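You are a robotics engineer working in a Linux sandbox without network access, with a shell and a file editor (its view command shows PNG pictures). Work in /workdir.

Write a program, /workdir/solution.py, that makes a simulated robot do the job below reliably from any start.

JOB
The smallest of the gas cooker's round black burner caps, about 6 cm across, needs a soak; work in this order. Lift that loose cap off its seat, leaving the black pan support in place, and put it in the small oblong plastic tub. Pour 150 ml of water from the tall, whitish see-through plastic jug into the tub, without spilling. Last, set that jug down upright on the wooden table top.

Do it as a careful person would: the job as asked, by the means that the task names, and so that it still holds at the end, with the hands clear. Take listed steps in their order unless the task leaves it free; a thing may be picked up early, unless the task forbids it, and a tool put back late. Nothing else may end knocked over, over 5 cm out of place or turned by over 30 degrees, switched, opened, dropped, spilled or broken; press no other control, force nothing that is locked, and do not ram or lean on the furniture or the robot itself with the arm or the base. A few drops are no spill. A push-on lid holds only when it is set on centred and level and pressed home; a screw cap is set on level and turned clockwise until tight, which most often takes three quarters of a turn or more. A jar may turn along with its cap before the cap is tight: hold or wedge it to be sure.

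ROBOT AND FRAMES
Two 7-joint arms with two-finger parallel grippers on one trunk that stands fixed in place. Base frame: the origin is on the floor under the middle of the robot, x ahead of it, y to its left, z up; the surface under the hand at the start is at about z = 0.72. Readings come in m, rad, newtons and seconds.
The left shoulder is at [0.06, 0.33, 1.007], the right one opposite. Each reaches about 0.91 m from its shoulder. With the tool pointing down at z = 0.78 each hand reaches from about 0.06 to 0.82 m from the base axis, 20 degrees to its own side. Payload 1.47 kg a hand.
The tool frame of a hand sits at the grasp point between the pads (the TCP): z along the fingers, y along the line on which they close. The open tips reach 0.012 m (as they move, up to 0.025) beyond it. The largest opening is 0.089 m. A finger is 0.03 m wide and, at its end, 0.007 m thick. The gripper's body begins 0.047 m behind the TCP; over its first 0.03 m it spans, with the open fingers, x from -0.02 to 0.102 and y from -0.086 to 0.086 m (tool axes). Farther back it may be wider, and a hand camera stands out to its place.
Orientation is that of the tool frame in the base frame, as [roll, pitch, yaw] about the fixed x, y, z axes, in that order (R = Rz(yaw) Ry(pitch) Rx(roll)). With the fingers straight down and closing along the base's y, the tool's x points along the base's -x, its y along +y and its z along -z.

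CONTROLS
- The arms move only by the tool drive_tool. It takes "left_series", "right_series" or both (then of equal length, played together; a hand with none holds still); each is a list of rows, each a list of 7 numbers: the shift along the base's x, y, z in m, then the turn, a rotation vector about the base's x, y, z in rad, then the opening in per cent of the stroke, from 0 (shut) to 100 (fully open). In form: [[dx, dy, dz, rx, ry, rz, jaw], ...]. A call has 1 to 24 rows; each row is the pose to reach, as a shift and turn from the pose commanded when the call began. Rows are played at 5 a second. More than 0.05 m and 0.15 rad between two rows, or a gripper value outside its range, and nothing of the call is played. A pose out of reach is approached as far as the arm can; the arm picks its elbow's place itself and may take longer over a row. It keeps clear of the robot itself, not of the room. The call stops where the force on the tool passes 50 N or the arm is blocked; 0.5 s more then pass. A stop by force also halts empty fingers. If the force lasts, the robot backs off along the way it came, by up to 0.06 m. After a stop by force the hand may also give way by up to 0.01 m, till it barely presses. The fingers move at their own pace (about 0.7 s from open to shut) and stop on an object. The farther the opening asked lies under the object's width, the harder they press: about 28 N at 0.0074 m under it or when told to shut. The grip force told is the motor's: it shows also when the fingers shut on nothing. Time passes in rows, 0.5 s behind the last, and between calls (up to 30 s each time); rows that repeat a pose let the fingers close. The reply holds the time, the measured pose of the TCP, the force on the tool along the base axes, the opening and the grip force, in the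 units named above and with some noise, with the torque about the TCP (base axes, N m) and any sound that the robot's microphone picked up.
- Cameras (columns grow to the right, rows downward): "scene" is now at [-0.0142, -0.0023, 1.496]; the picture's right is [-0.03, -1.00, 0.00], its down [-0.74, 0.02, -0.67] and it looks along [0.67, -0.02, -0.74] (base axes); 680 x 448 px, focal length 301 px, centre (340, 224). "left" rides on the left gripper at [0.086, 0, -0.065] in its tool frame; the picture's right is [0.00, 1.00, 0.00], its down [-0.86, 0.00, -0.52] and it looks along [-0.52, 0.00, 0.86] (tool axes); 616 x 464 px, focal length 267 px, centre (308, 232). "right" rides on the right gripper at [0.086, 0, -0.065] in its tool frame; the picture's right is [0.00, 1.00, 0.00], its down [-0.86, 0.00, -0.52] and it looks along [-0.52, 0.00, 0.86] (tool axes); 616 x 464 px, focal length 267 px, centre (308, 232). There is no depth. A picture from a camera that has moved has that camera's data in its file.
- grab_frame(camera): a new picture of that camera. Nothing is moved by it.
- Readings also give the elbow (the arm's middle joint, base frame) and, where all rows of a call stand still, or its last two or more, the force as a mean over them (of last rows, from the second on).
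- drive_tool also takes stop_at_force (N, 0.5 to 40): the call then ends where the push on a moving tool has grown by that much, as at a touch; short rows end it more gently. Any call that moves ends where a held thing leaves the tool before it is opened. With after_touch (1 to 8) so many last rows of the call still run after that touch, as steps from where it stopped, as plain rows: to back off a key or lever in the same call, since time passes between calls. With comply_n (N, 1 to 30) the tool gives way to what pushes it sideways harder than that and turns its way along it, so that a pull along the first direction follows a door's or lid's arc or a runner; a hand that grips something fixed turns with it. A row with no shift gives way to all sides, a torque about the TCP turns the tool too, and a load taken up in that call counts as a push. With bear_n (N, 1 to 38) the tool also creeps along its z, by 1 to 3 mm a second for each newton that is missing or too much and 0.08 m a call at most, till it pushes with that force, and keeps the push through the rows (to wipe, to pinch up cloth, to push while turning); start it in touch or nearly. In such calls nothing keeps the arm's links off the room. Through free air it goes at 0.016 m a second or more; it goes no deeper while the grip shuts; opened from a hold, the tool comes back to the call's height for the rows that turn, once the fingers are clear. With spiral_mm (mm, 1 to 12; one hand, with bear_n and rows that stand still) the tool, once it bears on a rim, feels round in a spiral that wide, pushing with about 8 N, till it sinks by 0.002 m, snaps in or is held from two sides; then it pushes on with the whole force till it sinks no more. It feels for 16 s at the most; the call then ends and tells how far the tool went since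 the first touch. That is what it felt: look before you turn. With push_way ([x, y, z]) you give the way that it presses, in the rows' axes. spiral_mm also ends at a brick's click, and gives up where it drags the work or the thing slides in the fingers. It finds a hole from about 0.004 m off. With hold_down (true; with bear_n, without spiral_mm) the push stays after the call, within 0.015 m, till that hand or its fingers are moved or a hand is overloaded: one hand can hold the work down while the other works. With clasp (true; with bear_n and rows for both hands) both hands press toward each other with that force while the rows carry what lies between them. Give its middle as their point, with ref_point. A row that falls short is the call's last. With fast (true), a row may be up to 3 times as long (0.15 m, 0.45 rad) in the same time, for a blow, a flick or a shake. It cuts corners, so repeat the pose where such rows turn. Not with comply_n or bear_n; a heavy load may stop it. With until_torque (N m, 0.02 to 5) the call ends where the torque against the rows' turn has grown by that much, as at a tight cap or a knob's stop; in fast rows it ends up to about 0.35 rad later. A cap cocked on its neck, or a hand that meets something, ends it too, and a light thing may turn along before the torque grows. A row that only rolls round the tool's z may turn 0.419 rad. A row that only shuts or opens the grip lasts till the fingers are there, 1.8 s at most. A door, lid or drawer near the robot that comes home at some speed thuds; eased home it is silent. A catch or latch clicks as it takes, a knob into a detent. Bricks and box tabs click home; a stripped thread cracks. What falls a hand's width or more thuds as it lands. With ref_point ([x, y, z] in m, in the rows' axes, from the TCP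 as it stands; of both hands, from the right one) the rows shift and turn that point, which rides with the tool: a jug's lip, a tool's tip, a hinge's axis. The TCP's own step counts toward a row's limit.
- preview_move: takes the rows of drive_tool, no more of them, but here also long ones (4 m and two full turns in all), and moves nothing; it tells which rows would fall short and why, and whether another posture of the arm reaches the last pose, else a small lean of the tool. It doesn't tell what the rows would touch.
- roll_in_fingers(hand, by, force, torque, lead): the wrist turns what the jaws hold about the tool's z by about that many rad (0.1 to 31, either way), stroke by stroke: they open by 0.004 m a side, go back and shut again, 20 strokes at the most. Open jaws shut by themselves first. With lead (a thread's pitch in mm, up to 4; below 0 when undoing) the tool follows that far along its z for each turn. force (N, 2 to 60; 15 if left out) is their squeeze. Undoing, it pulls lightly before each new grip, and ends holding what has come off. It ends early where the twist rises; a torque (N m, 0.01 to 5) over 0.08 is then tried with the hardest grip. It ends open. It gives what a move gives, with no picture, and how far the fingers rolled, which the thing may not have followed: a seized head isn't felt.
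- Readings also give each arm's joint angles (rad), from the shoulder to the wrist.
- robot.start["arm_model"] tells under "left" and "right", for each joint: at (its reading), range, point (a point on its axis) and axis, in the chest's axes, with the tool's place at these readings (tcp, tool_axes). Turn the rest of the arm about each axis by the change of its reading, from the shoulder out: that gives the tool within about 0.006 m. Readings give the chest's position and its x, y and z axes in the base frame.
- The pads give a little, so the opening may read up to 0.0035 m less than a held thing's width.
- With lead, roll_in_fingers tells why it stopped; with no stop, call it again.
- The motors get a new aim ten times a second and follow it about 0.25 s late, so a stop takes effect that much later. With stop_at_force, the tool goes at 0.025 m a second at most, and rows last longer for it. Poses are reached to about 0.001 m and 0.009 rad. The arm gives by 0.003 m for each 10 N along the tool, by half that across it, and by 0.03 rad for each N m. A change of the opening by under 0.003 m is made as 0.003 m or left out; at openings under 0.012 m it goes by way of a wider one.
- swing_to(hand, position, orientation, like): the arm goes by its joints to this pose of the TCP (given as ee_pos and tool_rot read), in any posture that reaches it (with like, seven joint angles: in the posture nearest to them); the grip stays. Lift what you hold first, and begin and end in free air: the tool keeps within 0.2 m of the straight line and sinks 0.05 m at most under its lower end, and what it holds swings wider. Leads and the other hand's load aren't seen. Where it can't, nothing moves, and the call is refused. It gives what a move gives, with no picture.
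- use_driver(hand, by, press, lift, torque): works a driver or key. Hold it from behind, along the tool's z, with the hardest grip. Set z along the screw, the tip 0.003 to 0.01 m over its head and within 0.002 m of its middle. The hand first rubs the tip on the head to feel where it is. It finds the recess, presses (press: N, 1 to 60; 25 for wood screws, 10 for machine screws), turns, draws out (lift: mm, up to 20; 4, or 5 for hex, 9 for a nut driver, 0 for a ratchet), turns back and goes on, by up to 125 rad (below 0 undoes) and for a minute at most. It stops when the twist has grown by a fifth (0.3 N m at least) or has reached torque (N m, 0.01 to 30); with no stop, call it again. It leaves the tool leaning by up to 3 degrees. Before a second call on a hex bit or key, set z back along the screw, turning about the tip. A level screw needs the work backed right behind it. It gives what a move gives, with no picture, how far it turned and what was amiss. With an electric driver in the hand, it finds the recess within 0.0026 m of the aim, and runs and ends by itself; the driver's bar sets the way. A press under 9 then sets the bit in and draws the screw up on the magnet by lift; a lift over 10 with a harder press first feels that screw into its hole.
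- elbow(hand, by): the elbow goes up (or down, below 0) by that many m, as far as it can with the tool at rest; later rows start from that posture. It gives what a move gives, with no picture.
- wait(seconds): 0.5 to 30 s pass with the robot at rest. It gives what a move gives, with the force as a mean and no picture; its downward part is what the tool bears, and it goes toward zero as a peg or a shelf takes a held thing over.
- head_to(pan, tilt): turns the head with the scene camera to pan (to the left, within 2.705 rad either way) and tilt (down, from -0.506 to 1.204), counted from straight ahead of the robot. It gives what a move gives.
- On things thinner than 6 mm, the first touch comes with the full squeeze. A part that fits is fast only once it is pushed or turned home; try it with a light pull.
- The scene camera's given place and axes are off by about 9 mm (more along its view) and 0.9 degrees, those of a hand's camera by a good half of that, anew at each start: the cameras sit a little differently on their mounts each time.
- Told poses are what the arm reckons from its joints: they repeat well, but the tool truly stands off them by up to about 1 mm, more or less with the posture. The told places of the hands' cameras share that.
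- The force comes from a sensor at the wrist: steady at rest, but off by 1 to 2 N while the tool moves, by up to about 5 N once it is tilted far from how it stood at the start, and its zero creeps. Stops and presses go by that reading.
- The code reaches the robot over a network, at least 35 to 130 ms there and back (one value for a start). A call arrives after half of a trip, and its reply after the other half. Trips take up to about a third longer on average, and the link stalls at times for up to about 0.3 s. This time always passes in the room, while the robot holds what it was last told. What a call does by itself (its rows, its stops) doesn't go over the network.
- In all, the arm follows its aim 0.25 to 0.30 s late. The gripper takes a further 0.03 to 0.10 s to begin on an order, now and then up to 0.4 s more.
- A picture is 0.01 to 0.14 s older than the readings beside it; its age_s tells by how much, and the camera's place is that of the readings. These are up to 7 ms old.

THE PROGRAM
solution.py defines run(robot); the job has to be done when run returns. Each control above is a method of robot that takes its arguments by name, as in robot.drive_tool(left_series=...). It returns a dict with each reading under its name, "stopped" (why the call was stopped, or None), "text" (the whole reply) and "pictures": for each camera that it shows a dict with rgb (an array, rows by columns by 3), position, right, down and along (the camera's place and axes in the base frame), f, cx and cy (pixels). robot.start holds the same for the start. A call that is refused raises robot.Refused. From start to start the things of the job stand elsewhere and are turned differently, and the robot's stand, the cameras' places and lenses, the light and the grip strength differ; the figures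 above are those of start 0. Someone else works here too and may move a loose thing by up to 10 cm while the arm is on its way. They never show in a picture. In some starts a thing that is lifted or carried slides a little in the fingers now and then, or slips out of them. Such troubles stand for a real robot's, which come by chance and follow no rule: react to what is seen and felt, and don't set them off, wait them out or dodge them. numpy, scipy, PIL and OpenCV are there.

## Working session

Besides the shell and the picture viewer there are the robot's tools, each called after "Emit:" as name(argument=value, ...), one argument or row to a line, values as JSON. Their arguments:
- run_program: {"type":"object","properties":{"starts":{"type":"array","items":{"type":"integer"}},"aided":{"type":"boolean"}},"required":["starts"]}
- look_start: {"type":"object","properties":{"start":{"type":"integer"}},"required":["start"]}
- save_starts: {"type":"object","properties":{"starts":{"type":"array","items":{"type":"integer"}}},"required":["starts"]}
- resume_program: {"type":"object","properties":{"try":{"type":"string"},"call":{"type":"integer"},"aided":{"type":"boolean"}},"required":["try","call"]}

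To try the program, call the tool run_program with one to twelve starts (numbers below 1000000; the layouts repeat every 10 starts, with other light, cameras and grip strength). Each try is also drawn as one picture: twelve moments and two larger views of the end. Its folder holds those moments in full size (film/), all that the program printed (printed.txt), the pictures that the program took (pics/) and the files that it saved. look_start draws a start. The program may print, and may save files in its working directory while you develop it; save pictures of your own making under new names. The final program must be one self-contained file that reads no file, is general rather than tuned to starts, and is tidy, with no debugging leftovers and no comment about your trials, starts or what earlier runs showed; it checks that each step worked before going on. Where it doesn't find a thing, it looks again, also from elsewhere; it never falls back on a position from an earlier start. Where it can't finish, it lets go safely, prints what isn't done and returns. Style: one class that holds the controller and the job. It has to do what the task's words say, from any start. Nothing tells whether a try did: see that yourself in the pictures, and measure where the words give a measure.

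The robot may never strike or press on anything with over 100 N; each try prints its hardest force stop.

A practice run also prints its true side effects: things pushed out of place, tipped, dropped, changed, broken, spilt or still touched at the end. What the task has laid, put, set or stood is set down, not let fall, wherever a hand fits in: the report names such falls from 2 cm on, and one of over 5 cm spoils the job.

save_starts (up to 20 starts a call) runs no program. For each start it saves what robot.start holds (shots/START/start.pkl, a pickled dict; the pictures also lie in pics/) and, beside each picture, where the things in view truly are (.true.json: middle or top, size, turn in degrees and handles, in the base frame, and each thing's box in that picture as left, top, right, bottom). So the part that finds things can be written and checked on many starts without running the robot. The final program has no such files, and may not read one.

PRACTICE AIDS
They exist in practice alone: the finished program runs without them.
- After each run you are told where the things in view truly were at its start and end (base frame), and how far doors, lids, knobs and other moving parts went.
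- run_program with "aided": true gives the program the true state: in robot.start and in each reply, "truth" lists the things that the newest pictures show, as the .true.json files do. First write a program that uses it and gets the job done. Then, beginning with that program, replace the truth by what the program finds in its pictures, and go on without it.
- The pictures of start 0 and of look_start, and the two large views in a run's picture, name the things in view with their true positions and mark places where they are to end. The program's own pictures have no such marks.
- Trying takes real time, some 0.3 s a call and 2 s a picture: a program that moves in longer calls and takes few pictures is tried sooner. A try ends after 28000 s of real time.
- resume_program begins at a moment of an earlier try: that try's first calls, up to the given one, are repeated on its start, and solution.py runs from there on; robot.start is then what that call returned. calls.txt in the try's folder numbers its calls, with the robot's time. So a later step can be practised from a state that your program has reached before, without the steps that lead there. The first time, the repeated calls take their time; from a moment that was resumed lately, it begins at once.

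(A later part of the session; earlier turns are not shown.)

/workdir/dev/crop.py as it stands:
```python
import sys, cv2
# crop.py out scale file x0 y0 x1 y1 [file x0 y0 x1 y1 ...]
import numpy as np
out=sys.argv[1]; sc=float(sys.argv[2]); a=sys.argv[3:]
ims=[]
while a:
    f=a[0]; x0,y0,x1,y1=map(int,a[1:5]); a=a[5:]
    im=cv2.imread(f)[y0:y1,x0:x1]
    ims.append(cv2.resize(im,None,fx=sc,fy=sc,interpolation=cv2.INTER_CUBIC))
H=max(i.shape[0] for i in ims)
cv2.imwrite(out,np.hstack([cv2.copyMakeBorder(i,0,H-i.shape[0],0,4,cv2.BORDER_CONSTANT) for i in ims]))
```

View /workdir/dev/c.png

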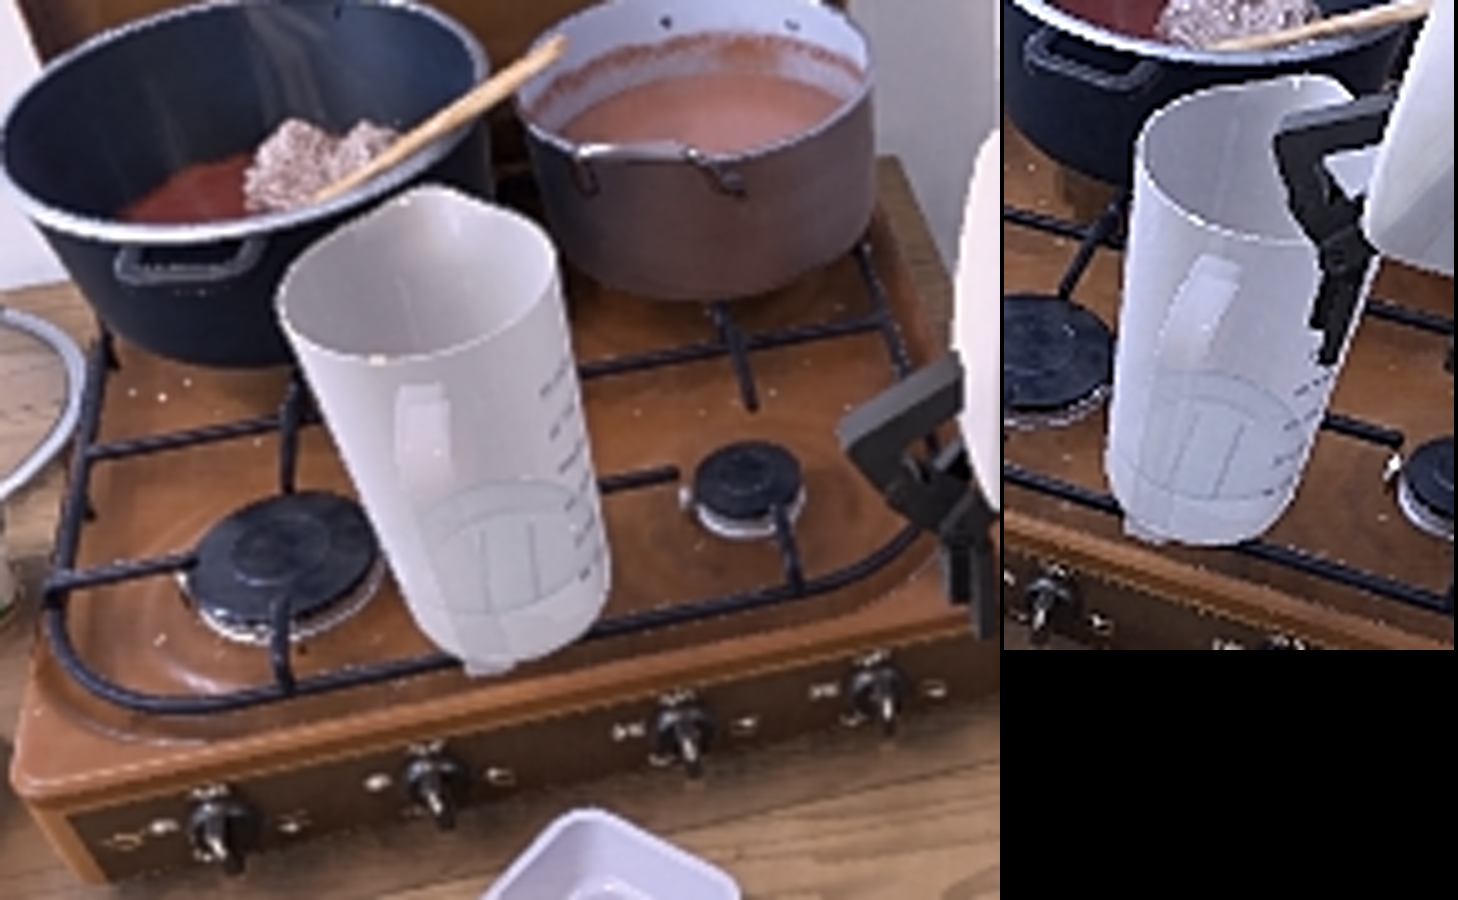

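View /workdir/dev/m2.png

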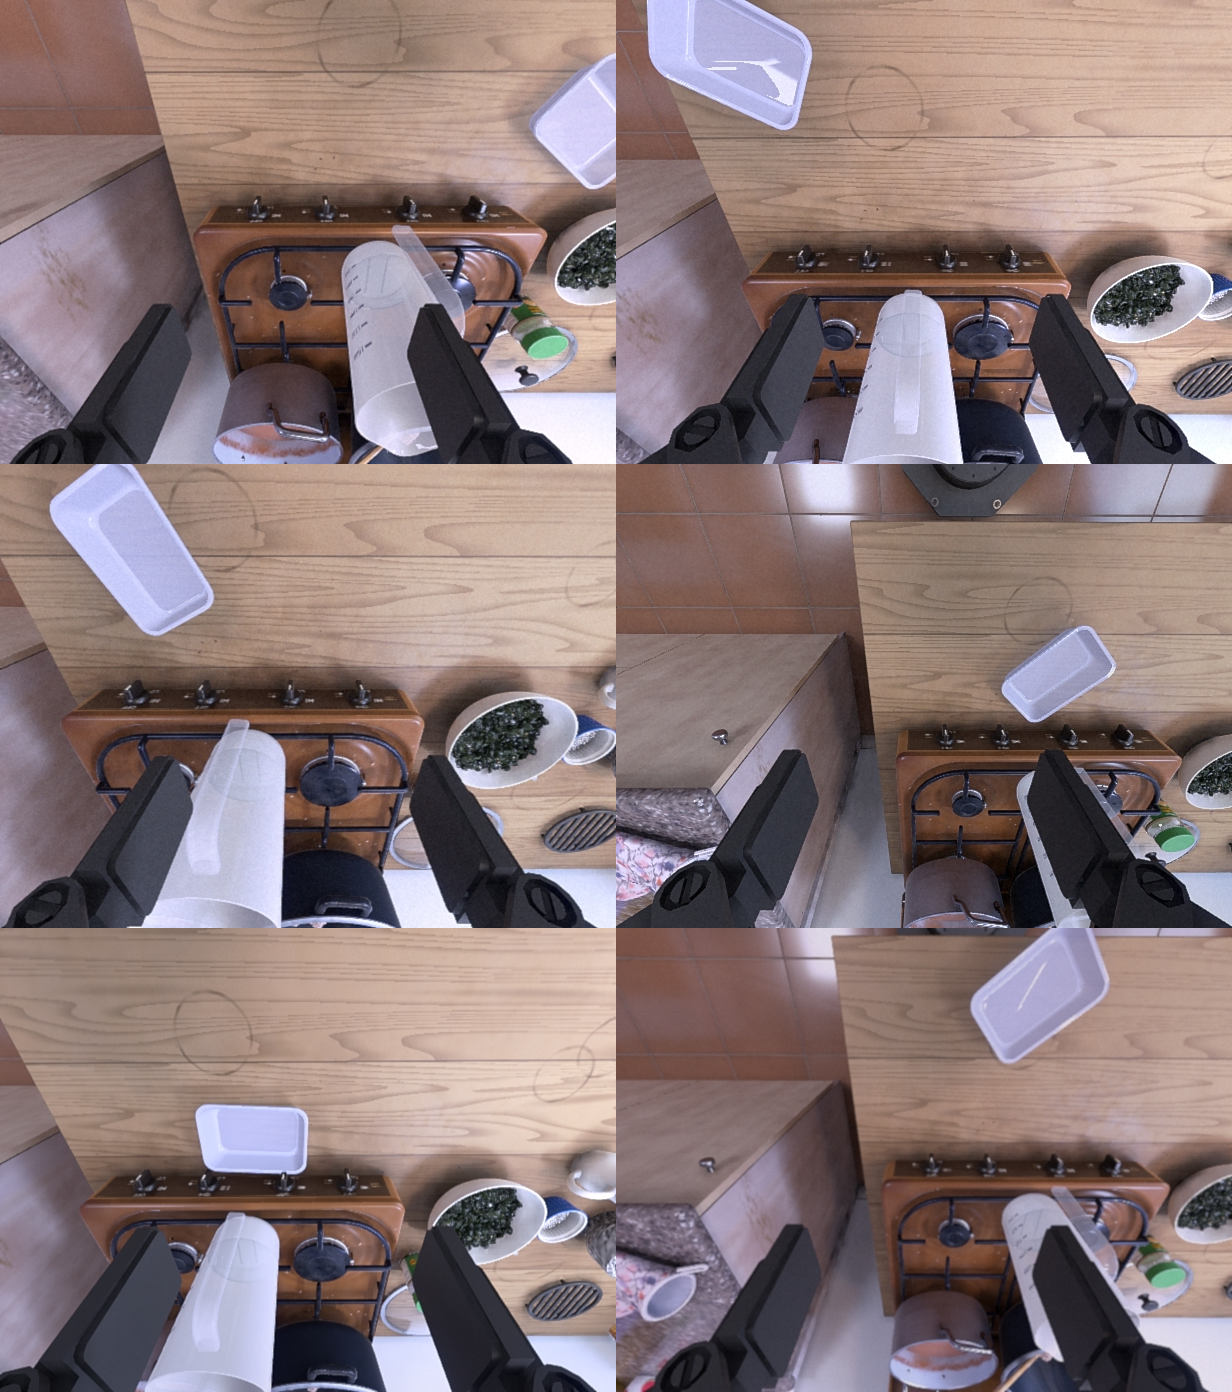

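```bash
cd /workdir; cat > dev/lib.py <<'E'
import numpy as np, cv2, pickle, json, time
from scipy.spatial.transform import Rotation as Rot

def unit(v):
    v=np.asarray(v,float); return v/np.linalg.norm(v)
def frame(z,x):
    z=unit(z); x=np.asarray(x,float); x=unit(x-z*(x@z)); return Rot.from_matrix(np.c_[x,np.cross(z,x),z])
CAM=np.array([0.086,0,-0.065]); 
def view_pose(cam_at, target, up):
    """tool pose such that the camera sits at cam_at and looks at target; up ~ tool x"""
    a=unit(np.subtract(target,cam_at)); u=np.asarray(up,float); u=unit(u-a*(u@a))
    z=0.8564*a+0.5164*u; x=-0.5164*a+0.8564*u
    R=frame(z,x); return np.asarray(cam_at)-R.apply(CAM),R

class Dev:
    def __init__(s,robot):
        s.r=robot; s.st=robot.start; s.jaw={h:min(100,100*s.st[h+'_opening']/0.0889) for h in('left','right')}; s.truth={}; s.log=[]
        s.up(robot.start)
    def up(s,rep):
        s.st=rep
        t=rep.get('truth')
        if t:
            for x in (t['things'] if isinstance(t,dict) else t): s.truth[x['name']]=x
        s.log.append({k:v for k,v in rep.items() if k!='pictures'})
        return rep
    def pose(s,h): return np.array(s.st[h+'_ee_pos']),Rot.from_euler('xyz',s.st[h+'_tool_rot'])
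    def move(s,h,p=None,R=None,jaw=None,step=0.04,turn=0.12,**kw):
        p0,R0=s.pose(h); p=p0 if p is None else np.asarray(p,float); R=R0 if R is None else R
        if jaw is not None: s.jaw[h]=jaw
        d=p-p0; w=(R*R0.inv()).as_rotvec()
        n=max(1,int(np.ceil(max(np.linalg.norm(d)/step,np.linalg.norm(w)/turn))))
        done=0
        while done<n:
            k=min(24,n-done)
            rows=[[*map(float,d*i/n),*map(float,w*i/n),s.jaw[h]] for i in range(1,k+1)]
            rep=s.up(s.r.drive_tool(**{h+'_series':rows},**kw)); done+=k
            if rep['stopped']: print('STOP',rep['stopped']); break
        return rep
    def swing(s,h,p,R,like=None):
        kw={} if like is None else dict(like=[float(x) for x in like])
        return s.up(s.r.swing_to(hand=h,position=[float(x) for x in p],orientation=[float(x) for x in R.as_euler('xyz')],**kw))
    def grip(s,h,jaw):
        s.jaw[h]=jaw
        return s.up(s.r.drive_tool(**{h+'_series':[[0,0,0,0,0,0,jaw]]}))
    def pic(s,c):
        rep=s.r.grab_frame(camera=c)
        t=rep.get('truth')
        if t:
            for x in (t['things'] if isinstance(t,dict) else t): s.truth[x['name']]=x
        return rep['pictures'][c]
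    def wait(s,t): return s.up(s.r.wait(seconds=t))
    def show(s,h,tag=''):
        st=s.st
        print(tag,'t',st['clock'],'p',st[h+'_ee_pos'],'r',st[h+'_tool_rot'],'F',st[h+'_contact_force'],'T',st[h+'_torque'],'o',st[h+'_opening'],st[h+'_finger_force'],'q',st[h+'_joint angles'],'stopped',st['stopped'])
E
cat > dev/e1.py <<'E'
def run(robot):
    d=Dev(robot); print(json.dumps(robot.start.get('truth'))[:1500])
    rep=d.wait(1.0); print(rep['text']); print(list(rep.keys()))
    for i in range(6):
        d.wait(1.0); print(d.st['left_contact_force'],d.st['left_torque'],d.st['right_contact_force'],d.st['right_torque'])
    for i in range(4):
        d.wait(5.0); print(d.st['clock'],d.st['left_contact_force'],d.st['left_torque'],d.st['right_contact_force'],d.st['right_torque'])
    J=np.array([0.64,0.027,0.94]); C=np.array([0.701,-0.112,0.836])
    down=frame([0,0,-1],[-1,0,0])
    rep=d.move('right',[0.55,-0.13,1.12],down); print(rep['text']); print(list(rep['pictures'].keys()))
    rep=robot.grab_frame(camera='right'); print(rep['text'],list(rep.keys()))
    d.move('right',[0.68,-0.13,1.10],down); d.pic('right'); d.show('right')
    d.move('right',[0.70,-0.15,0.95],down); d.pic('right'); d.show('right')
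    d.move('right',[0.60,-0.15,0.95],down); d.pic('right'); d.show('right')
    d.move('right',[0.45,-0.25,1.0],down); d.show('right')
    for cam in ([0.55,-0.2,1.05],[0.45,-0.15,1.0]):
        p,R=view_pose(cam,J,[-0.3,0,1]); print(p,R.as_matrix())
        d.move('right',p,R); d.show('right'); d.pic('right')
    d.move('right',[0.35,-0.3,1.05]); 
    d.move('left',[0.4,0.3,1.1],down); d.pic('scene')
    for cam in ([0.5,0.25,1.05],[0.62,0.26,1.0],[0.60,0.22,1.15]):
        p,R=view_pose(cam,J,[-0.3,0,1]); print(p,R.as_matrix())
        d.move('left',p,R); d.show('left'); d.pic('left')
    d.pic('scene')
E
cat dev/lib.py dev/e1.py > solution.py
```

```text
(no output)
```

Emit:
run_program(
  starts=[0],
  aided=true,
)

```text
start 0: the program ran to its end; ended at 60 s after 34 calls; force stops 0; side effects: none; picture: runs/002_start0/film.png
truly, at the start (base frame, m): small burner cap middle [0.701, -0.112, 0.83], turned 180.0 degrees; clear plastic tub middle [0.382, 0.004, 0.741], turned 163.0 degrees; plastic jug middle [0.62, 0.027, 0.937], turned -4.0 degrees; back left ring knob middle [0.567, 0.085, 0.767], turned to 0.0 degrees (shut 0.0, open 160.0); front left ring knob middle [0.567, 0.195, 0.767], turned to 0.0 degrees (shut 0.0, open 160.0); back right ring knob middle [0.567, -0.05, 0.767], turned to 0.0 degrees (shut 0.0, open 160.0); large burner cap middle [0.708, 0.151, 0.83], turned 180.0 degrees; front right ring knob middle [0.567, -0.16, 0.767], turned to 0.0 degrees (shut 0.0, open 160.0)
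truly, at the end (base frame, m): small burner cap middle [0.701, -0.112, 0.83], turned 180.0 degrees; clear plastic tub middle [0.382, 0.004, 0.741], turned 163.0 degrees; plastic jug middle [0.62, 0.027, 0.937], turned -4.0 degrees; large burner cap middle [0.708, 0.151, 0.83], turned 180.0 degrees; front left ring knob middle [0.567, 0.195, 0.767], turned to 0.0 degrees (shut 0.0, open 160.0); back left ring knob middle [0.567, 0.085, 0.767], turned to 0.0 degrees (shut 0.0, open 160.0); pan support middle [0.841, 0.155, 0.828], turned 180.0 degrees; wooden spatula middle [0.913, 0.067, 0.946], turned 64.0 degrees; front right ring knob middle [0.567, -0.16, 0.767], turned to 0.0 degrees (shut 0.0, open 160.0); lid middle [0.835, 0.385, 0.823], turned -100.0 degrees; back right ring knob middle [0.567, -0.05, 0.767], turned to 0.0 degrees (shut 0.0, open 160.0); black cooking pot middle [0.973, 0.141, 0.91], turned 180.0 degrees; bowl of boiled managu middle [0.655, 0.45, 0.76], turned 180.0 degrees; groundnut paste jar middle [0.835, 0.385, 0.775], turned -100.0 degrees; pan support middle [0.841, -0.106, 0.828], turned 180.0 degrees; groundnut paste middle [1.026, 0.1, 0.873]
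truly, parts that move: back left ring knob turns from 0 (shut) to 160 (open) degrees: 0 at the start, 0 to 0 on the way, 0 at the end; front left ring knob turns from 0 (shut) to 160 (open) degrees: 0 at the start, 0 to 0 on the way, 0 at the end; back right ring knob turns from 0 (shut) to 160 (open) degrees: 0 at the start, 0 to 0 on the way, 0 at the end; front right ring knob turns from 0 (shut) to 160 (open) degrees: 0 at the start, 0 to 0 on the way, 0 at the end
.0, 1.0]]
head pan, tilt: [-0.026, 0.831]
[]
taken ['stopped', 'text', 'taken', 'truth', 'pictures']
 t 36.4 p [0.6545, -0.1302, 1.103] r [-3.138, 0.003, -3.138] F [0.1, 0.0, 0.0] T [0.0, 0.03, 0.0] o 0.0889 0.0 q [0.424, 0.871, -0.48, 0.368, 0.382, 1.934, -2.901] stopped None
 t 38.2 p [0.6997, -0.1503, 0.9495] r [3.138, -0.002, -3.142] F [0.1, -0.1, -0.4] T [0.02, 0.01, -0.01] o 0.0889 0.0 q [0.508, 0.785, -0.436, 1.007, 0.312, 1.405, -3.007] stopped None
 t 39.6 p [0.5998, -0.1497, 0.9504] r [-3.14, 0.0, 3.141] F [0.5, 0.1, 0.1] T [0.01, 0.06, 0.01] o 0.0889 0.1 q [0.712, 0.379, -0.464, 1.639, 0.18, 1.166, -2.937] stopped None
 t 41.4 p [0.4501, -0.2498, 0.9999] r [-3.142, 0.0, -3.14] F [0.3, -0.1, 0.0] T [0.02, 0.05, 0.02] o 0.0889 0.0 q [0.764, -0.298, -0.504, 2.211, -0.154, 1.199, -2.806] stopped None
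[ 0.58927021 -0.13427583  0.97411071] [[-0.29406001  0.93126992  0.21509309]
 [-0.02971937 -0.23384311  0.97182002]
 [ 0.9553248   0.27938098  0.09644066]]
 t 45.7 p [0.5897, -0.1351, 0.9736] r [1.236, -1.277, -3.04] F [-3.2, 2.9, 4.2] T [-0.49, 0.25, -0.63] o 0.0889 0.0 q [0.374, 0.504, -0.525, 2.091, 1.871, 1.775, -2.773] stopped None
[ 0.52079357 -0.09587608  0.93933805] [[-0.3564048   0.70112009  0.61758095]
 [-0.07936005 -0.68131444  0.72767617]
 [ 0.93095521  0.21033603  0.29846466]]
 t 47.4 p [0.5207, -0.0959, 0.9402] r [0.634, -1.198, -2.937] F [-3.4, 2.4, 4.3] T [-0.25, 0.64, -0.75] o 0.0889 0.0 q [0.843, 0.449, -0.637, 2.625, 2.637, 1.883, -3.056] stopped None
[0.55082262 0.19037797 0.97595086] [[-0.29021902 -0.87031317  0.39790439]
 [ 0.00653921 -0.41759421 -0.9086101 ]
 [ 0.95693791 -0.26109395  0.12688494]]
 t 56.1 p [0.5511, 0.1906, 0.9755] r [-1.134, -1.279, 3.127] F [0.0, 0.1, -0.5] T [-0.08, -0.02, -0.04] o 0.0889 0.1 q [0.572, 0.405, -0.831, 2.367, 1.946, 1.836, -2.845] stopped None
[0.63932306 0.17391767 0.93805283] [[-0.27849899 -0.95779391 -0.07119781]
 [ 0.27412127 -0.00822141 -0.96165999]
 [ 0.92048674 -0.28733817  0.26484134]]
 t 57.8 p [0.6388, 0.1738, 0.9384] r [-0.824, -1.169, 2.361] F [0.2, -0.1, 0.1] T [-0.03, 0.0, -0.02] o 0.0889 0.0 q [0.216, 1.058, -0.583, 1.478, 1.984, 2.262, -2.628] stopped None
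[0.62488134 0.1823421  1.05210311] [[-0.30636522 -0.9516468  -0.02255494]
 [-0.28214079  0.11340869 -0.95264634]
 [ 0.90914076 -0.28549404 -0.30324286]]
 t 59.4 p [0.6252, 0.1822, 1.0506] r [-2.377, -1.147, -2.4] F [0.0, 0.1, -0.7] T [-0.1, 0.0, 0.0] o 0.0889 0.1 q [0.548, 0.63, -0.972, 1.613, 1.602, 1.943, -2.435] stopped None
```

```bash
cd /workdir; ls -R runs/002_start0; cat runs/002_start0/printed.txt | head -70; cat runs/002_start0/calls.txt
```

```text
runs/002_start0:
calls.txt
film
film.png
pics
printed.txt
solution.py

runs/002_start0/film:
00_0s.png
01_6s.png
02_16s.png
03_22s.png
04_28s.png
05_33s.png
06_46s.png
07_52s.png
08_52s.png
09_58s.png
10_60s.png
11_60s.png

runs/002_start0/pics:
000_left.json
000_left.png
000_right.json
000_right.png
000_scene.json
000_scene.png
018_right.json
018_right.png
020_right.json
020_right.png
023_right.json
023_right.png
025_right.json
025_right.png
029_right.json
029_right.png
031_right.json
031_right.png
035_scene.json
035_scene.png
037_left.json
037_left.png
040_left.json
040_left.png
042_left.json
042_left.png
043_scene.json
043_scene.png
[{"name": "small burner cap", "centre": [0.701, -0.112, 0.83], "size": [0.064, 0.064, 0.011], "yaw": 180.0, "tilt": 0, "foot_top_z": [0.825, 0.836]}, {"name": "clear plastic tub", "centre": [0.382, 0.004, 0.741], "size": [0.112, 0.166, 0.042], "yaw": 163.0, "tilt": 0, "foot_top_z": [0.72, 0.762]}, {"name": "plastic jug", "centre": [0.62, 0.027, 0.937], "size": [0.192, 0.124, 0.212], "yaw": -4.0, "tilt": 0, "foot_top_z": [0.831, 1.043]}, {"name": "back left ring knob", "centre": [0.567, 0.085, 0.767], "handles": [[0.559, 0.085, 0.767]], "moves": "turns", "axis": [-1.0, 0.0, 0.0], "pivot": [0.578, 0.085, 0.767], "now": 0.0, "shut_open": [0.0, 160.0]}, {"name": "front left ring knob",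 "centre": [0.567, 0.195, 0.767], "handles": [[0.559, 0.195, 0.767]], "moves": "turns", "axis": [-1.0, 0.0, 0.0], "pivot": [0.578, 0.195, 0.767], "now": 0.0, "shut_open": [0.0, 160.0]}, {"name": "back right ring knob", "centre": [0.567, -0.05, 0.767], "handles": [[0.559, -0.05, 0.767]], "moves": "turns", "axis": [-1.0, 0.0, 0.0], "pivot": [0.578, -0.05, 0.767], "now": 0.0, "shut_open": [0.0, 160.0]}, {"name": "large burner cap", "centre": [0.708, 0.151, 0.83], "size": [0.104, 0.104, 0.011], "yaw": 180.0, "tilt": 0, "foot_top_z": [0.825, 0.836]}, {"name": "front right ring knob", "centre": [0.567, -0.16, 0.767], "handles": [[0.559, -0.16, 0.767]], "moves": "turns", "axis": [-1.0, 0.0, 0.0], "pivot": [0.578, -0.16, 0.767], "now": 0.0, "shut_open": [0.0, 160.0]}]
clock: 1.6
left_ee_pos: [0.376, 0.1101, 1.0973]
left_tool_rot: [3.142, 0.0, 3.141]
left_contact_force: [0.0, -0.1, 0.0]
left_mean force: [0.0, -0.01, 0.0]
left_torque: [0.01, 0.0, 0.0]
left_opening: 0.0889
left_finger_force: 0.0
left_joint angles: [0.876, -0.321, -0.22, 1.984, -0.07, 1.471, -2.468]
left_elbow: [0.0411, 0.371, 1.3009]
right_ee_pos: [0.3631, -0.1453, 1.1621]
right_tool_rot: [3.138, -0.002, -3.142]
right_contact_force: [0.0, 0.0, 0.0]
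right_mean force: [0.0, 0.03, 0.01]
right_torque: [-0.01, 0.0, 0.0]
right_opening: 0.0889
right_finger_force: 0.0
right_joint angles: [1.065, -0.401, -0.379, 1.838, -0.141, 1.677, -2.443]
right_elbow: [0.0431, -0.4, 1.296]
chest position: [-0.0001, -0.0001, 1.007]
chest axes: [[1.0, 0.0, 0.0], [0.0, 1.0, 0.0], [0.0, 0.0, 1.0]]
head pan, tilt: [-0.026, 0.831]
['stopped', 'text', 'clock', 'left_ee_pos', 'left_tool_rot', 'left_contact_force', 'left_mean force', 'left_torque', 'left_opening', 'left_finger_force', 'left_joint angles', 'left_elbow', 'right_ee_pos', 'right_tool_rot', 'right_contact_force', 'right_mean force', 'right_torque', 'right_opening', 'right_finger_force', 'right_joint angles', 'right_elbow', 'chest position', 'chest axes', 'head pan, tilt', 'truth', 'pictures']
[-0.1, 0.0, 0.0] [0.0, -0.02, 0.0] [0.0, 0.1, 0.0] [-0.02, 0.0, 0.0]
[0.0, 0.0, 0.1] [0.0, 0.0, 0.0] [0.0, 0.1, 0.0] [0.0, -0.01, 0.0]
[0.0, 0.1, 0.0] [-0.01, 0.0, -0.01] [0.0, 0.0, 0.1] [0.0, 0.0, 0.0]
[-0.1, -0.1, 0.0] [0.01, -0.01, 0.0] [0.0, 0.1, 0.0] [-0.02, 0.0, 0.0]
[-0.1, 0.0, -0.1] [0.0, -0.01, 0.0] [0.0, 0.1, 0.0] [-0.02, 0.01, 0.0]
[-0.1, -0.1, 0.0] [0.01, -0.02, 0.0] [0.0, 0.2, -0.1] [-0.02, 0.0, 0.0]
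16.5 [0.0, 0.0, 0.0] [0.0, 0.0, 0.0] [-0.1, 0.1, 0.0] [-0.02, -0.02, 0.0]
22.0 [-0.2, 0.0, 0.1] [-0.01, -0.03, 0.0] [-0.1, 0.2, 0.0] [-0.02, -0.01, 0.0]
27.6 [-0.2, 0.0, 0.0] [-0.01, -0.03, 0.0] [0.1, 0.1, 0.0] [-0.01, 0.01, 0.0]
33.1 [-0.2, 0.1, 0.1] [-0.02, -0.03, 0.0] [0.0, 0.1, -0.1] [-0.01, 0.0, 0.0]
clock: 34.7
left_ee_pos: [0.3759, 0.1099, 1.0974]
left_tool_rot: [3.142, 0.0, 3.141]
left_contact_force: [-0.1, 0.4, -0.1]
left_torque: [-0.05, -0.01, 0.0]
left_opening: 0.0889
left_finger_force: 0.0
left_joint angles: [0.878, -0.321, -0.22, 1.984, -0.07, 1.471, -2.468]
left_elbow: [0.0411, 0.371, 1.3009]
right_ee_pos: [0.5504, -0.1304, 1.1202]
right_tool_rot: [3.138, -0.002, -3.142]
right_contact_force: [-0.1, -0.4, 0.8]
right_torque: [0.04, -0.01, 0.01]
right_opening: 0.0889
right_finger_force: 0.1
right_joint angles: [0.88, 0.248, -0.606, 1.337, 0.143, 1.6, -2.848]
right_elbow: [0.1559, -0.2611, 1.2802]
right joints allow a turn about the tool's z of: [6.283, -0.175]
chest position: [-0.0002, -0.0001, 1.007]
chest axes: [[1.0, 0.0, 0.0001], [0.0, 1.0, 0.0], [-0.0001, 0.0, 1.0]]
head pan, tilt: [-0.026, 0.831]
[]
taken ['stopped', 'text', 'taken', 'truth', 'pictures']
 t 36.4 p [0.6545, -0.1302, 1.103] r [-3.138, 0.003, -3.138] F [0.1, 0.0, 0.0] T [0.0, 0.03, 0.0] o 0.0889 0.0 q [0.424, 0.871, -0.48, 0.368, 0.382, 1.934, -2.901] stopped None
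 t 38.2 p [0.6997, -0.1503, 0.9495] r [3.138, -0.002, -3.142] F [0.1, -0.1, -0.4] T [0.02, 0.01, -0.01] o 0.0889 0.0 q [0.508, 0.785, -0.436, 1.007, 0.312, 1.405, -3.007] stopped None
 t 39.6 p [0.5998, -0.1497, 0.9504] r [-3.14, 0.0, 3.141] F [0.5, 0.1, 0.1] T [0.01, 0.06, 0.01] o 0.0889 0.1 q [0.712, 0.379, -0.464, 1.639, 0.18, 1.166, -2.937] stopped None
 t 41.4 p [0.4501, -0.2498, 0.9999] r [-3.142, 0.0, -3.14] F [0.3, -0.1, 0.0] T [0.02, 0.05, 0.02] o 0.0889 0.0 q [0.764, -0.298, -0.504, 2.211, -0.154, 1.199, -2.806] stopped None
[ 0.58927021 -0.13427583  0.97411071] [[-0.29406001  0.93126992  0.21509309]
 [-0.02971937 -0.23384311  0.97182002]
 [ 0.9553248   0.27938098  0.09644066]]
 t 45.7 p [0.5897, -0.1351, 0.9736] r [1.236, -1.277, -3.04] F [-3.2, 2.9, 4.2] T [-0.49, 0.25, -0.63] o 0.0889 0.0 q [0.374, 0.504, -0.525, 2.091, 1.871, 1.775, -2.773] stopped None
[ 0.52079357 -0.09587608  0.93933805] [[-0.3564048   0.70112009  0.61758095]
 [-0.07936005 -0.68131444  0.72767617]
 [ 0.93095521  0.21033603  0.29846466]]
 t 47.4 p [0.5207, -0.0959, 0.9402] r [0.634, -1.198, -2.937] F [-3.4, 2.4, 4.3] T [-0.25, 0.64, -0.75] o 0.0889 0.0 q [0.843, 0.449, -0.637, 2.625, 2.637, 1.883, -3.056] stopped None
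[0.55082262 0.19037797 0.97595086] [[-0.29021902 -0.87031317  0.39790439]
1 1.6 s wait
2 3.1 s wait
3 4.7 s wait
4 6.2 s wait
5 7.8 s wait
6 9.3 s wait
7 10.9 s wait
8 16.5 s wait
9 22.0 s wait
10 27.6 s wait
11 33.1 s wait
12 34.7 s drive_tool
13 34.7 s grab_frame
14 36.4 s drive_tool
15 36.4 s grab_frame
16 38.2 s drive_tool
17 38.3 s grab_frame
18 39.6 s drive_tool
19 39.7 s grab_frame
20 41.4 s drive_tool
21 45.7 s drive_tool
22 45.8 s grab_frame
23 47.4 s drive_tool
24 47.4 s grab_frame
25 50.1 s drive_tool
26 51.7 s drive_tool
27 51.7 s grab_frame
28 56.1 s drive_tool
29 56.2 s grab_frame
30 57.8 s drive_tool
31 57.8 s grab_frame
32 59.4 s drive_tool
33 59.5 s grab_frame
34 59.5 s grab_frame
```

View /workdir/runs/002_start0/film.png

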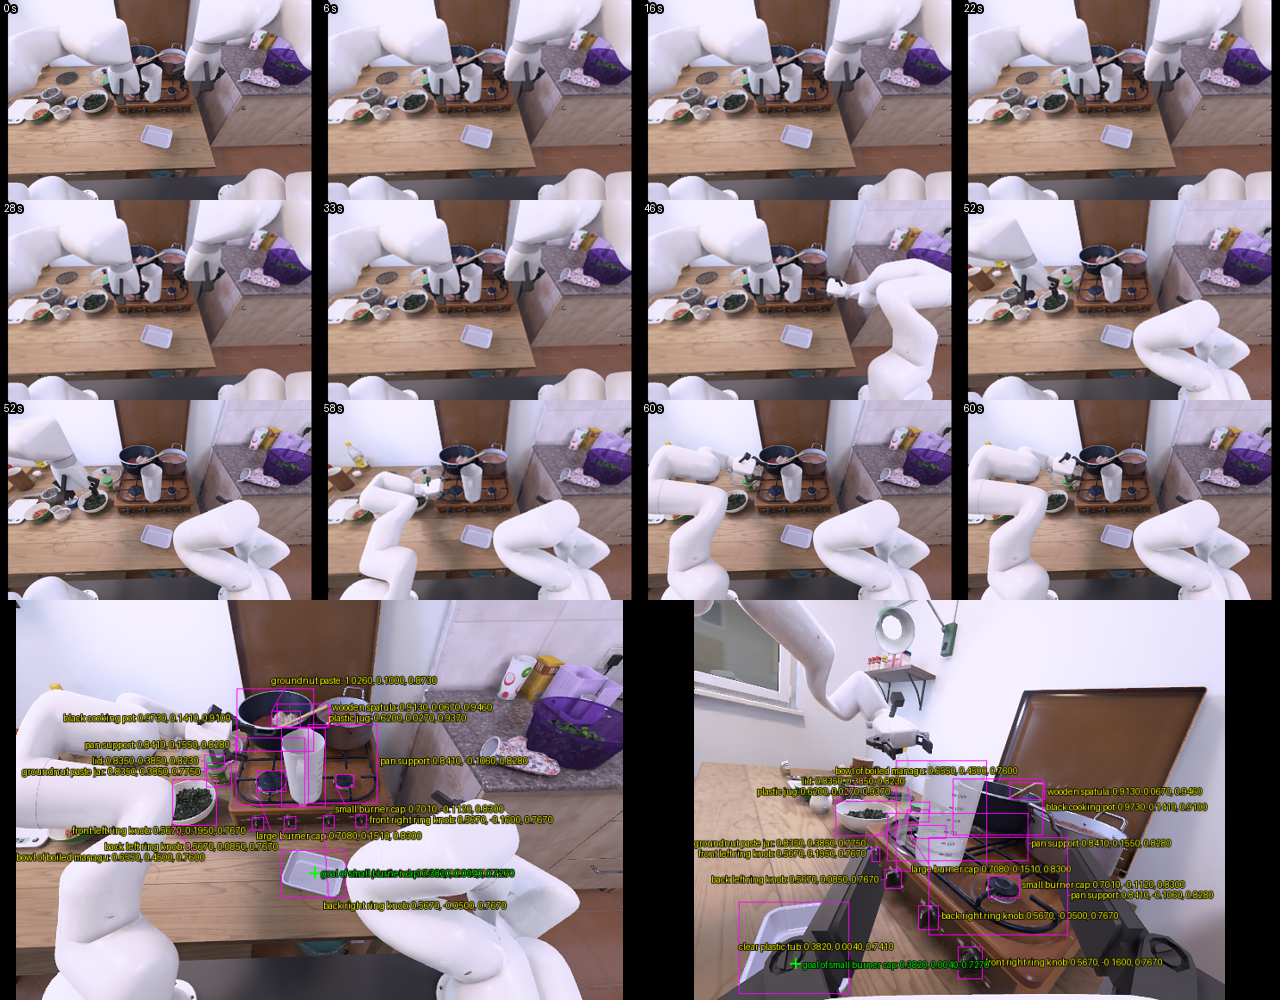

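```bash
cd /workdir; cat > dev/mont.py <<'E'
import sys, cv2, numpy as np, os
out=sys.argv[1]; cols=int(sys.argv[2]); sc=float(sys.argv[3]); fs=sys.argv[4:]
ims=[]
for f in fs:
    im=cv2.imread(f); im=cv2.resize(im,None,fx=sc,fy=sc,interpolation=cv2.INTER_AREA if sc<1 else cv2.INTER_CUBIC)
    lab='/'.join([p for p in f.split('/') if p not in('runs','pics','shots','film')][-2:])
    cv2.putText(im,lab,(3,12),cv2.FONT_HERSHEY_SIMPLEX,0.4,(0,255,255),1); ims.append(im)
H=max(i.shape[0] for i in ims); W=max(i.shape[1] for i in ims)
ims=[cv2.copyMakeBorder(i,0,H-i.shape[0],0,W-i.shape[1],cv2.BORDER_CONSTANT) for i in ims]
while len(ims)%cols: ims.append(np.zeros_like(ims[0]))
cv2.imwrite(out,np.vstack([np.hstack(ims[k:k+cols]) for k in range(0,len(ims),cols)]))
E
P=runs/002_start0/pics; python3 dev/mont.py dev/m.png 2 1.25 $P/020_right.png $P/023_right.png $P/025_right.png $P/029_right.png;  python3 dev/mont.py dev/m2.png 2 1.25 $P/031_right.png $P/037_left.png $P/040_left.png $P/042_left.png
```

```text
(no output)
```

View /workdir/dev/m.png

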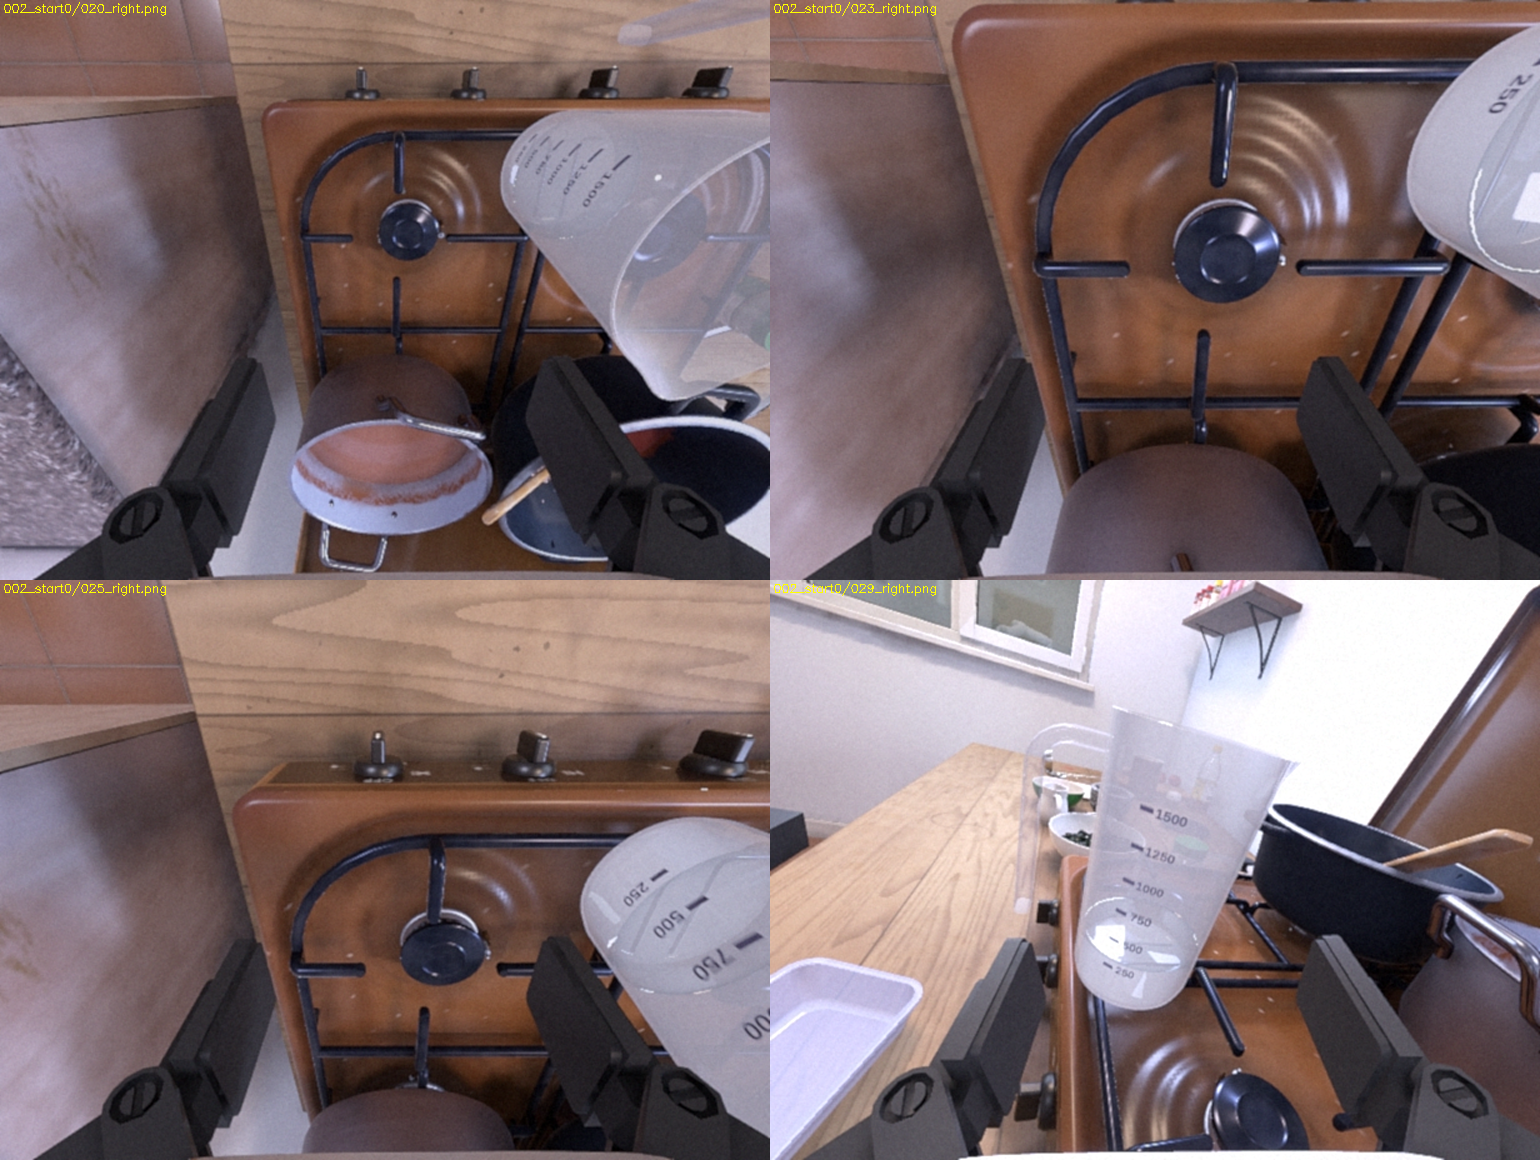

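View /workdir/dev/m2.png

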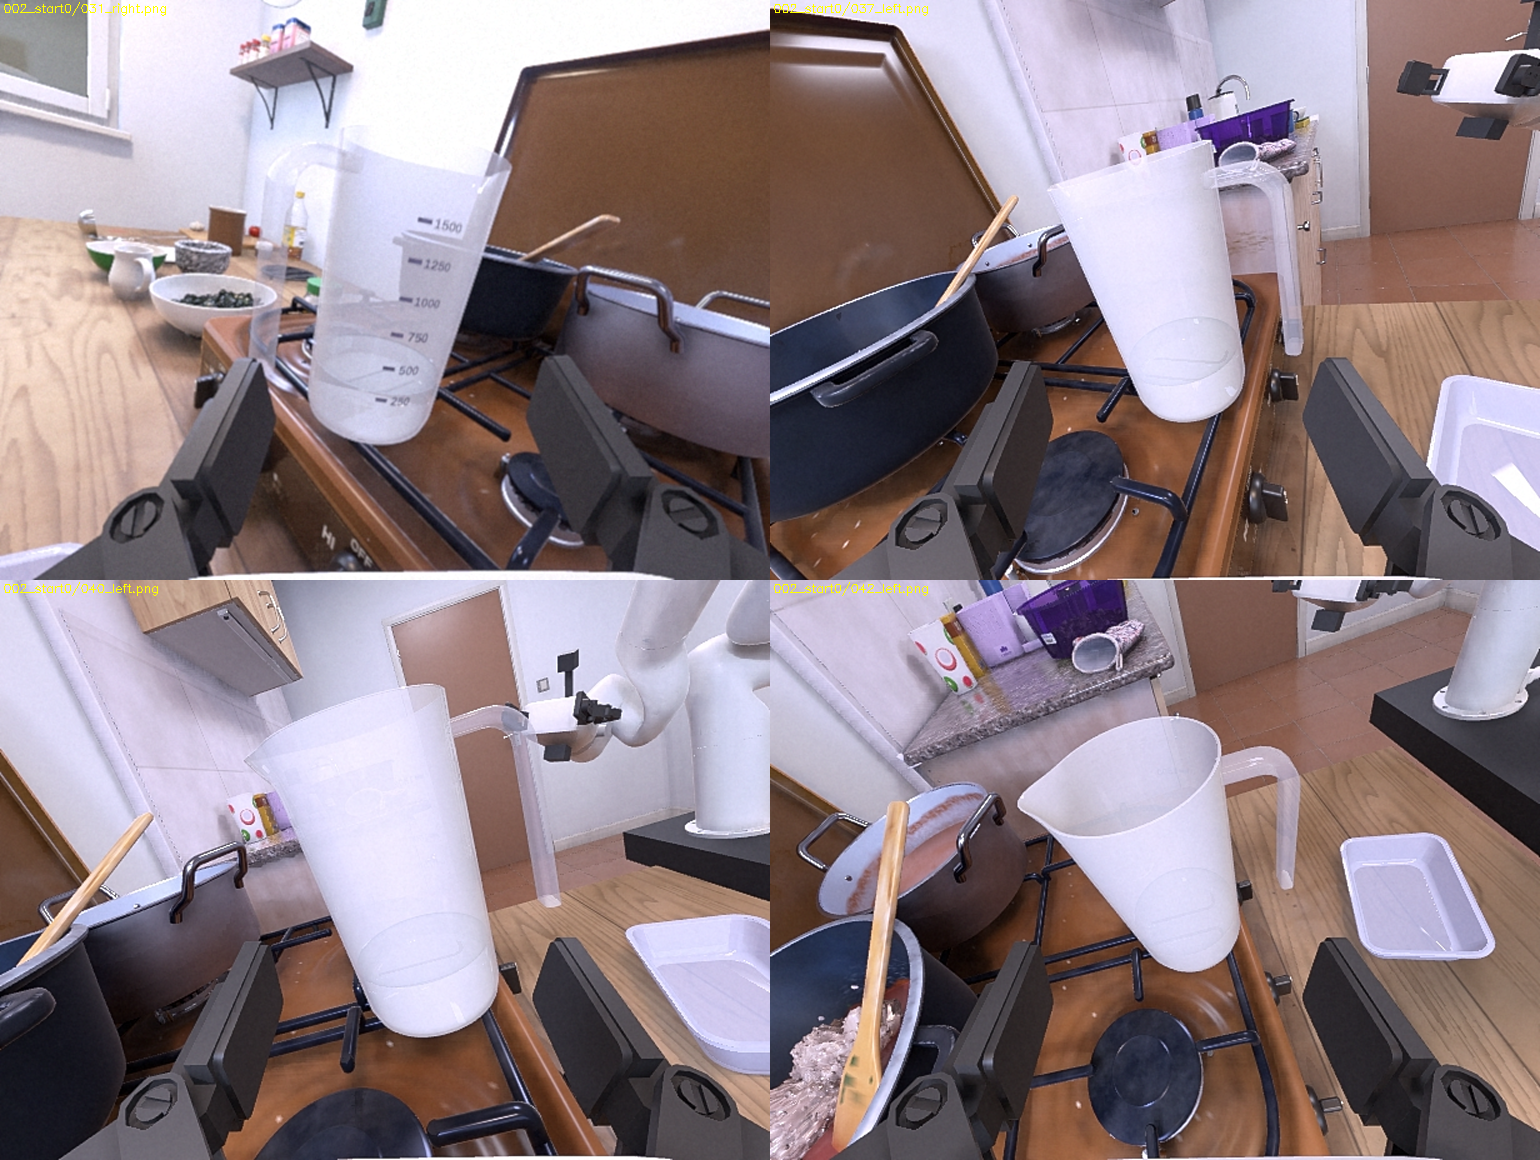

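```bash
cd /workdir; cat > dev/sfm.py <<'E'
import numpy as np, cv2, json, glob, itertools, sys
from scipy.spatial.transform import Rotation as Rot
from scipy.optimize import least_squares
def load(f):
    j=json.load(open(f.replace('.png','.json'))); 
    M=np.array([j['right'],j['down'],j['along']]).T
    u,_,vt=np.linalg.svd(M); M=u@vt
    return dict(bgr=cv2.imread(f),p=np.array(j['position']),R=M,f=j['f'],c=np.array([j['cx'],j['cy']]),name=f,cam=f.split('_')[-1][:-4])
def fix(v,e):
    w=dict(v); w['p']=v['p']+v['R']@e[:3]; w['R']=v['R']@Rot.from_rotvec(e[3:6]).as_matrix(); return w
def proj(v,P):
    q=(np.asarray(P,float)-v['p'])@v['R']; return q[...,:2]/q[...,2:]*v['f']+v['c']-0.5
def ray(v,uv):
    uv=np.asarray(uv,float); d=np.concatenate([(uv+0.5-v['c'])/v['f'],np.ones(uv.shape[:-1]+(1,))],-1)@v['R'].T
    return d/np.linalg.norm(d,axis=-1,keepdims=True)
def onz(v,uv,z):
    d=ray(v,uv); return v['p']+d*((z-v['p'][2])/d[...,2:])
def tri(vs,uvs):
    A=np.zeros((3,3)); b=np.zeros(3)
    for v,uv in zip(vs,uvs):
        d=ray(v,uv); M=np.eye(3)-np.outer(d,d); A+=M; b+=M@v['p']
    P=np.linalg.solve(A,b); return P,[np.round(proj(v,P)-uv,1) for v,uv in zip(vs,uvs)]
def calibrate(vs,verbose=True):
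    sift=cv2.SIFT_create(contrastThreshold=0.015,enable_precise_upscale=True); F=[]
    for v in vs:
        g=cv2.cvtColor(v['bgr'],cv2.COLOR_BGR2GRAY); m=np.full(g.shape,255,np.uint8)
        if v['cam']!='scene':
            cv2.fillPoly(m,[np.array([[0,420],[170,270],[235,270],[235,464],[0,464]]),np.array([[616,420],[446,270],[381,270],[381,464],[616,464]])],0); m[450:]=0
        k,d=sift.detectAndCompute(g,m); F.append((np.array([x.pt for x in k]),d))
    cams=sorted({v['cam'] for v in vs}); pairs=[]
    def epi(a,b,ua,ub):
        da,db=ray(a,ua),ray(b,ub); t=b['p']-a['p']
        na=np.cross(t,da); nb=np.cross(t,db); s=(na*db).sum(1)
        return s/np.sqrt((na**2).sum(1)+(nb**2).sum(1))*267
    for i,j in itertools.combinations(range(len(vs)),2):
        if np.linalg.norm(vs[i]['p']-vs[j]['p'])<0.03: continue
        ms=[m for m,n in cv2.BFMatcher().knnMatch(F[i][1],F[j][1],k=2) if m.distance<0.72*n.distance]
        if len(ms)<6: continue
        ua=F[i][0][[m.queryIdx for m in ms]]; ub=F[j][0][[m.trainIdx for m in ms]]
        ok=np.abs(epi(vs[i],vs[j],ua,ub))<10
        if ok.sum()>=6: pairs.append((i,j,ua[ok],ub[ok]))
    def res(x):
        ws=[fix(v,x[6*cams.index(v['cam']):][:6]) for v in vs]
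        return np.concatenate([epi(ws[i],ws[j],a,b) for i,j,a,b in pairs]+[0.3*x/np.tile([.004]*3+[.007]*3,len(cams))])
    x=np.zeros(6*len(cams))
    for s in (3,1,0.5): r=least_squares(res,x,loss='cauchy',f_scale=s,x_scale=0.005); x=r.x
    if verbose:
        sd=np.sqrt(np.diag(np.linalg.inv(r.jac.T@r.jac)))*0.4
        print('pairs',len(pairs),'n',len(r.fun),'med',np.median(np.abs(r.fun)))
        for k,c in enumerate(cams): print(c,np.round(x[6*k:6*k+6]*1000,1),'sd',np.round(sd[6*k:6*k+6]*1000,1))
    return {c:x[6*k:6*k+6] for k,c in enumerate(cams)}
if __name__=='__main__':
    vs=[load(f) for f in sorted(glob.glob(sys.argv[1]+'/pics/*.png'))]
    e=calibrate(vs); json.dump({k:list(v) for k,v in e.items()},open(sys.argv[1].rstrip('/').replace('runs/','dev/cal_')+'.json','w'))
E
python3 dev/sfm.py runs/002_start0; P=runs/002_start0/pics; python3 dev/crop.py dev/c.png 3 $P/040_left.png 180 60 470 380 $P/029_right.png 180 60 440 380
```

```text
pairs 38 n 995 med 0.3167501652914387
left [-8.4 -1.9 -6.5 -3.1  6.5 11.1] sd [0.8 1.3 1.1 2.6 1.2 1.1]
right [-7.  -1.7 -5.9  1.3 -1.8  5.4] sd [0.5 0.4 0.8 0.6 0.8 0.8]
scene [ 4.4  2.7  0.8  9.9 -3.   5.6] sd [1.1 0.9 1.6 1.  1.1 1. ]
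```

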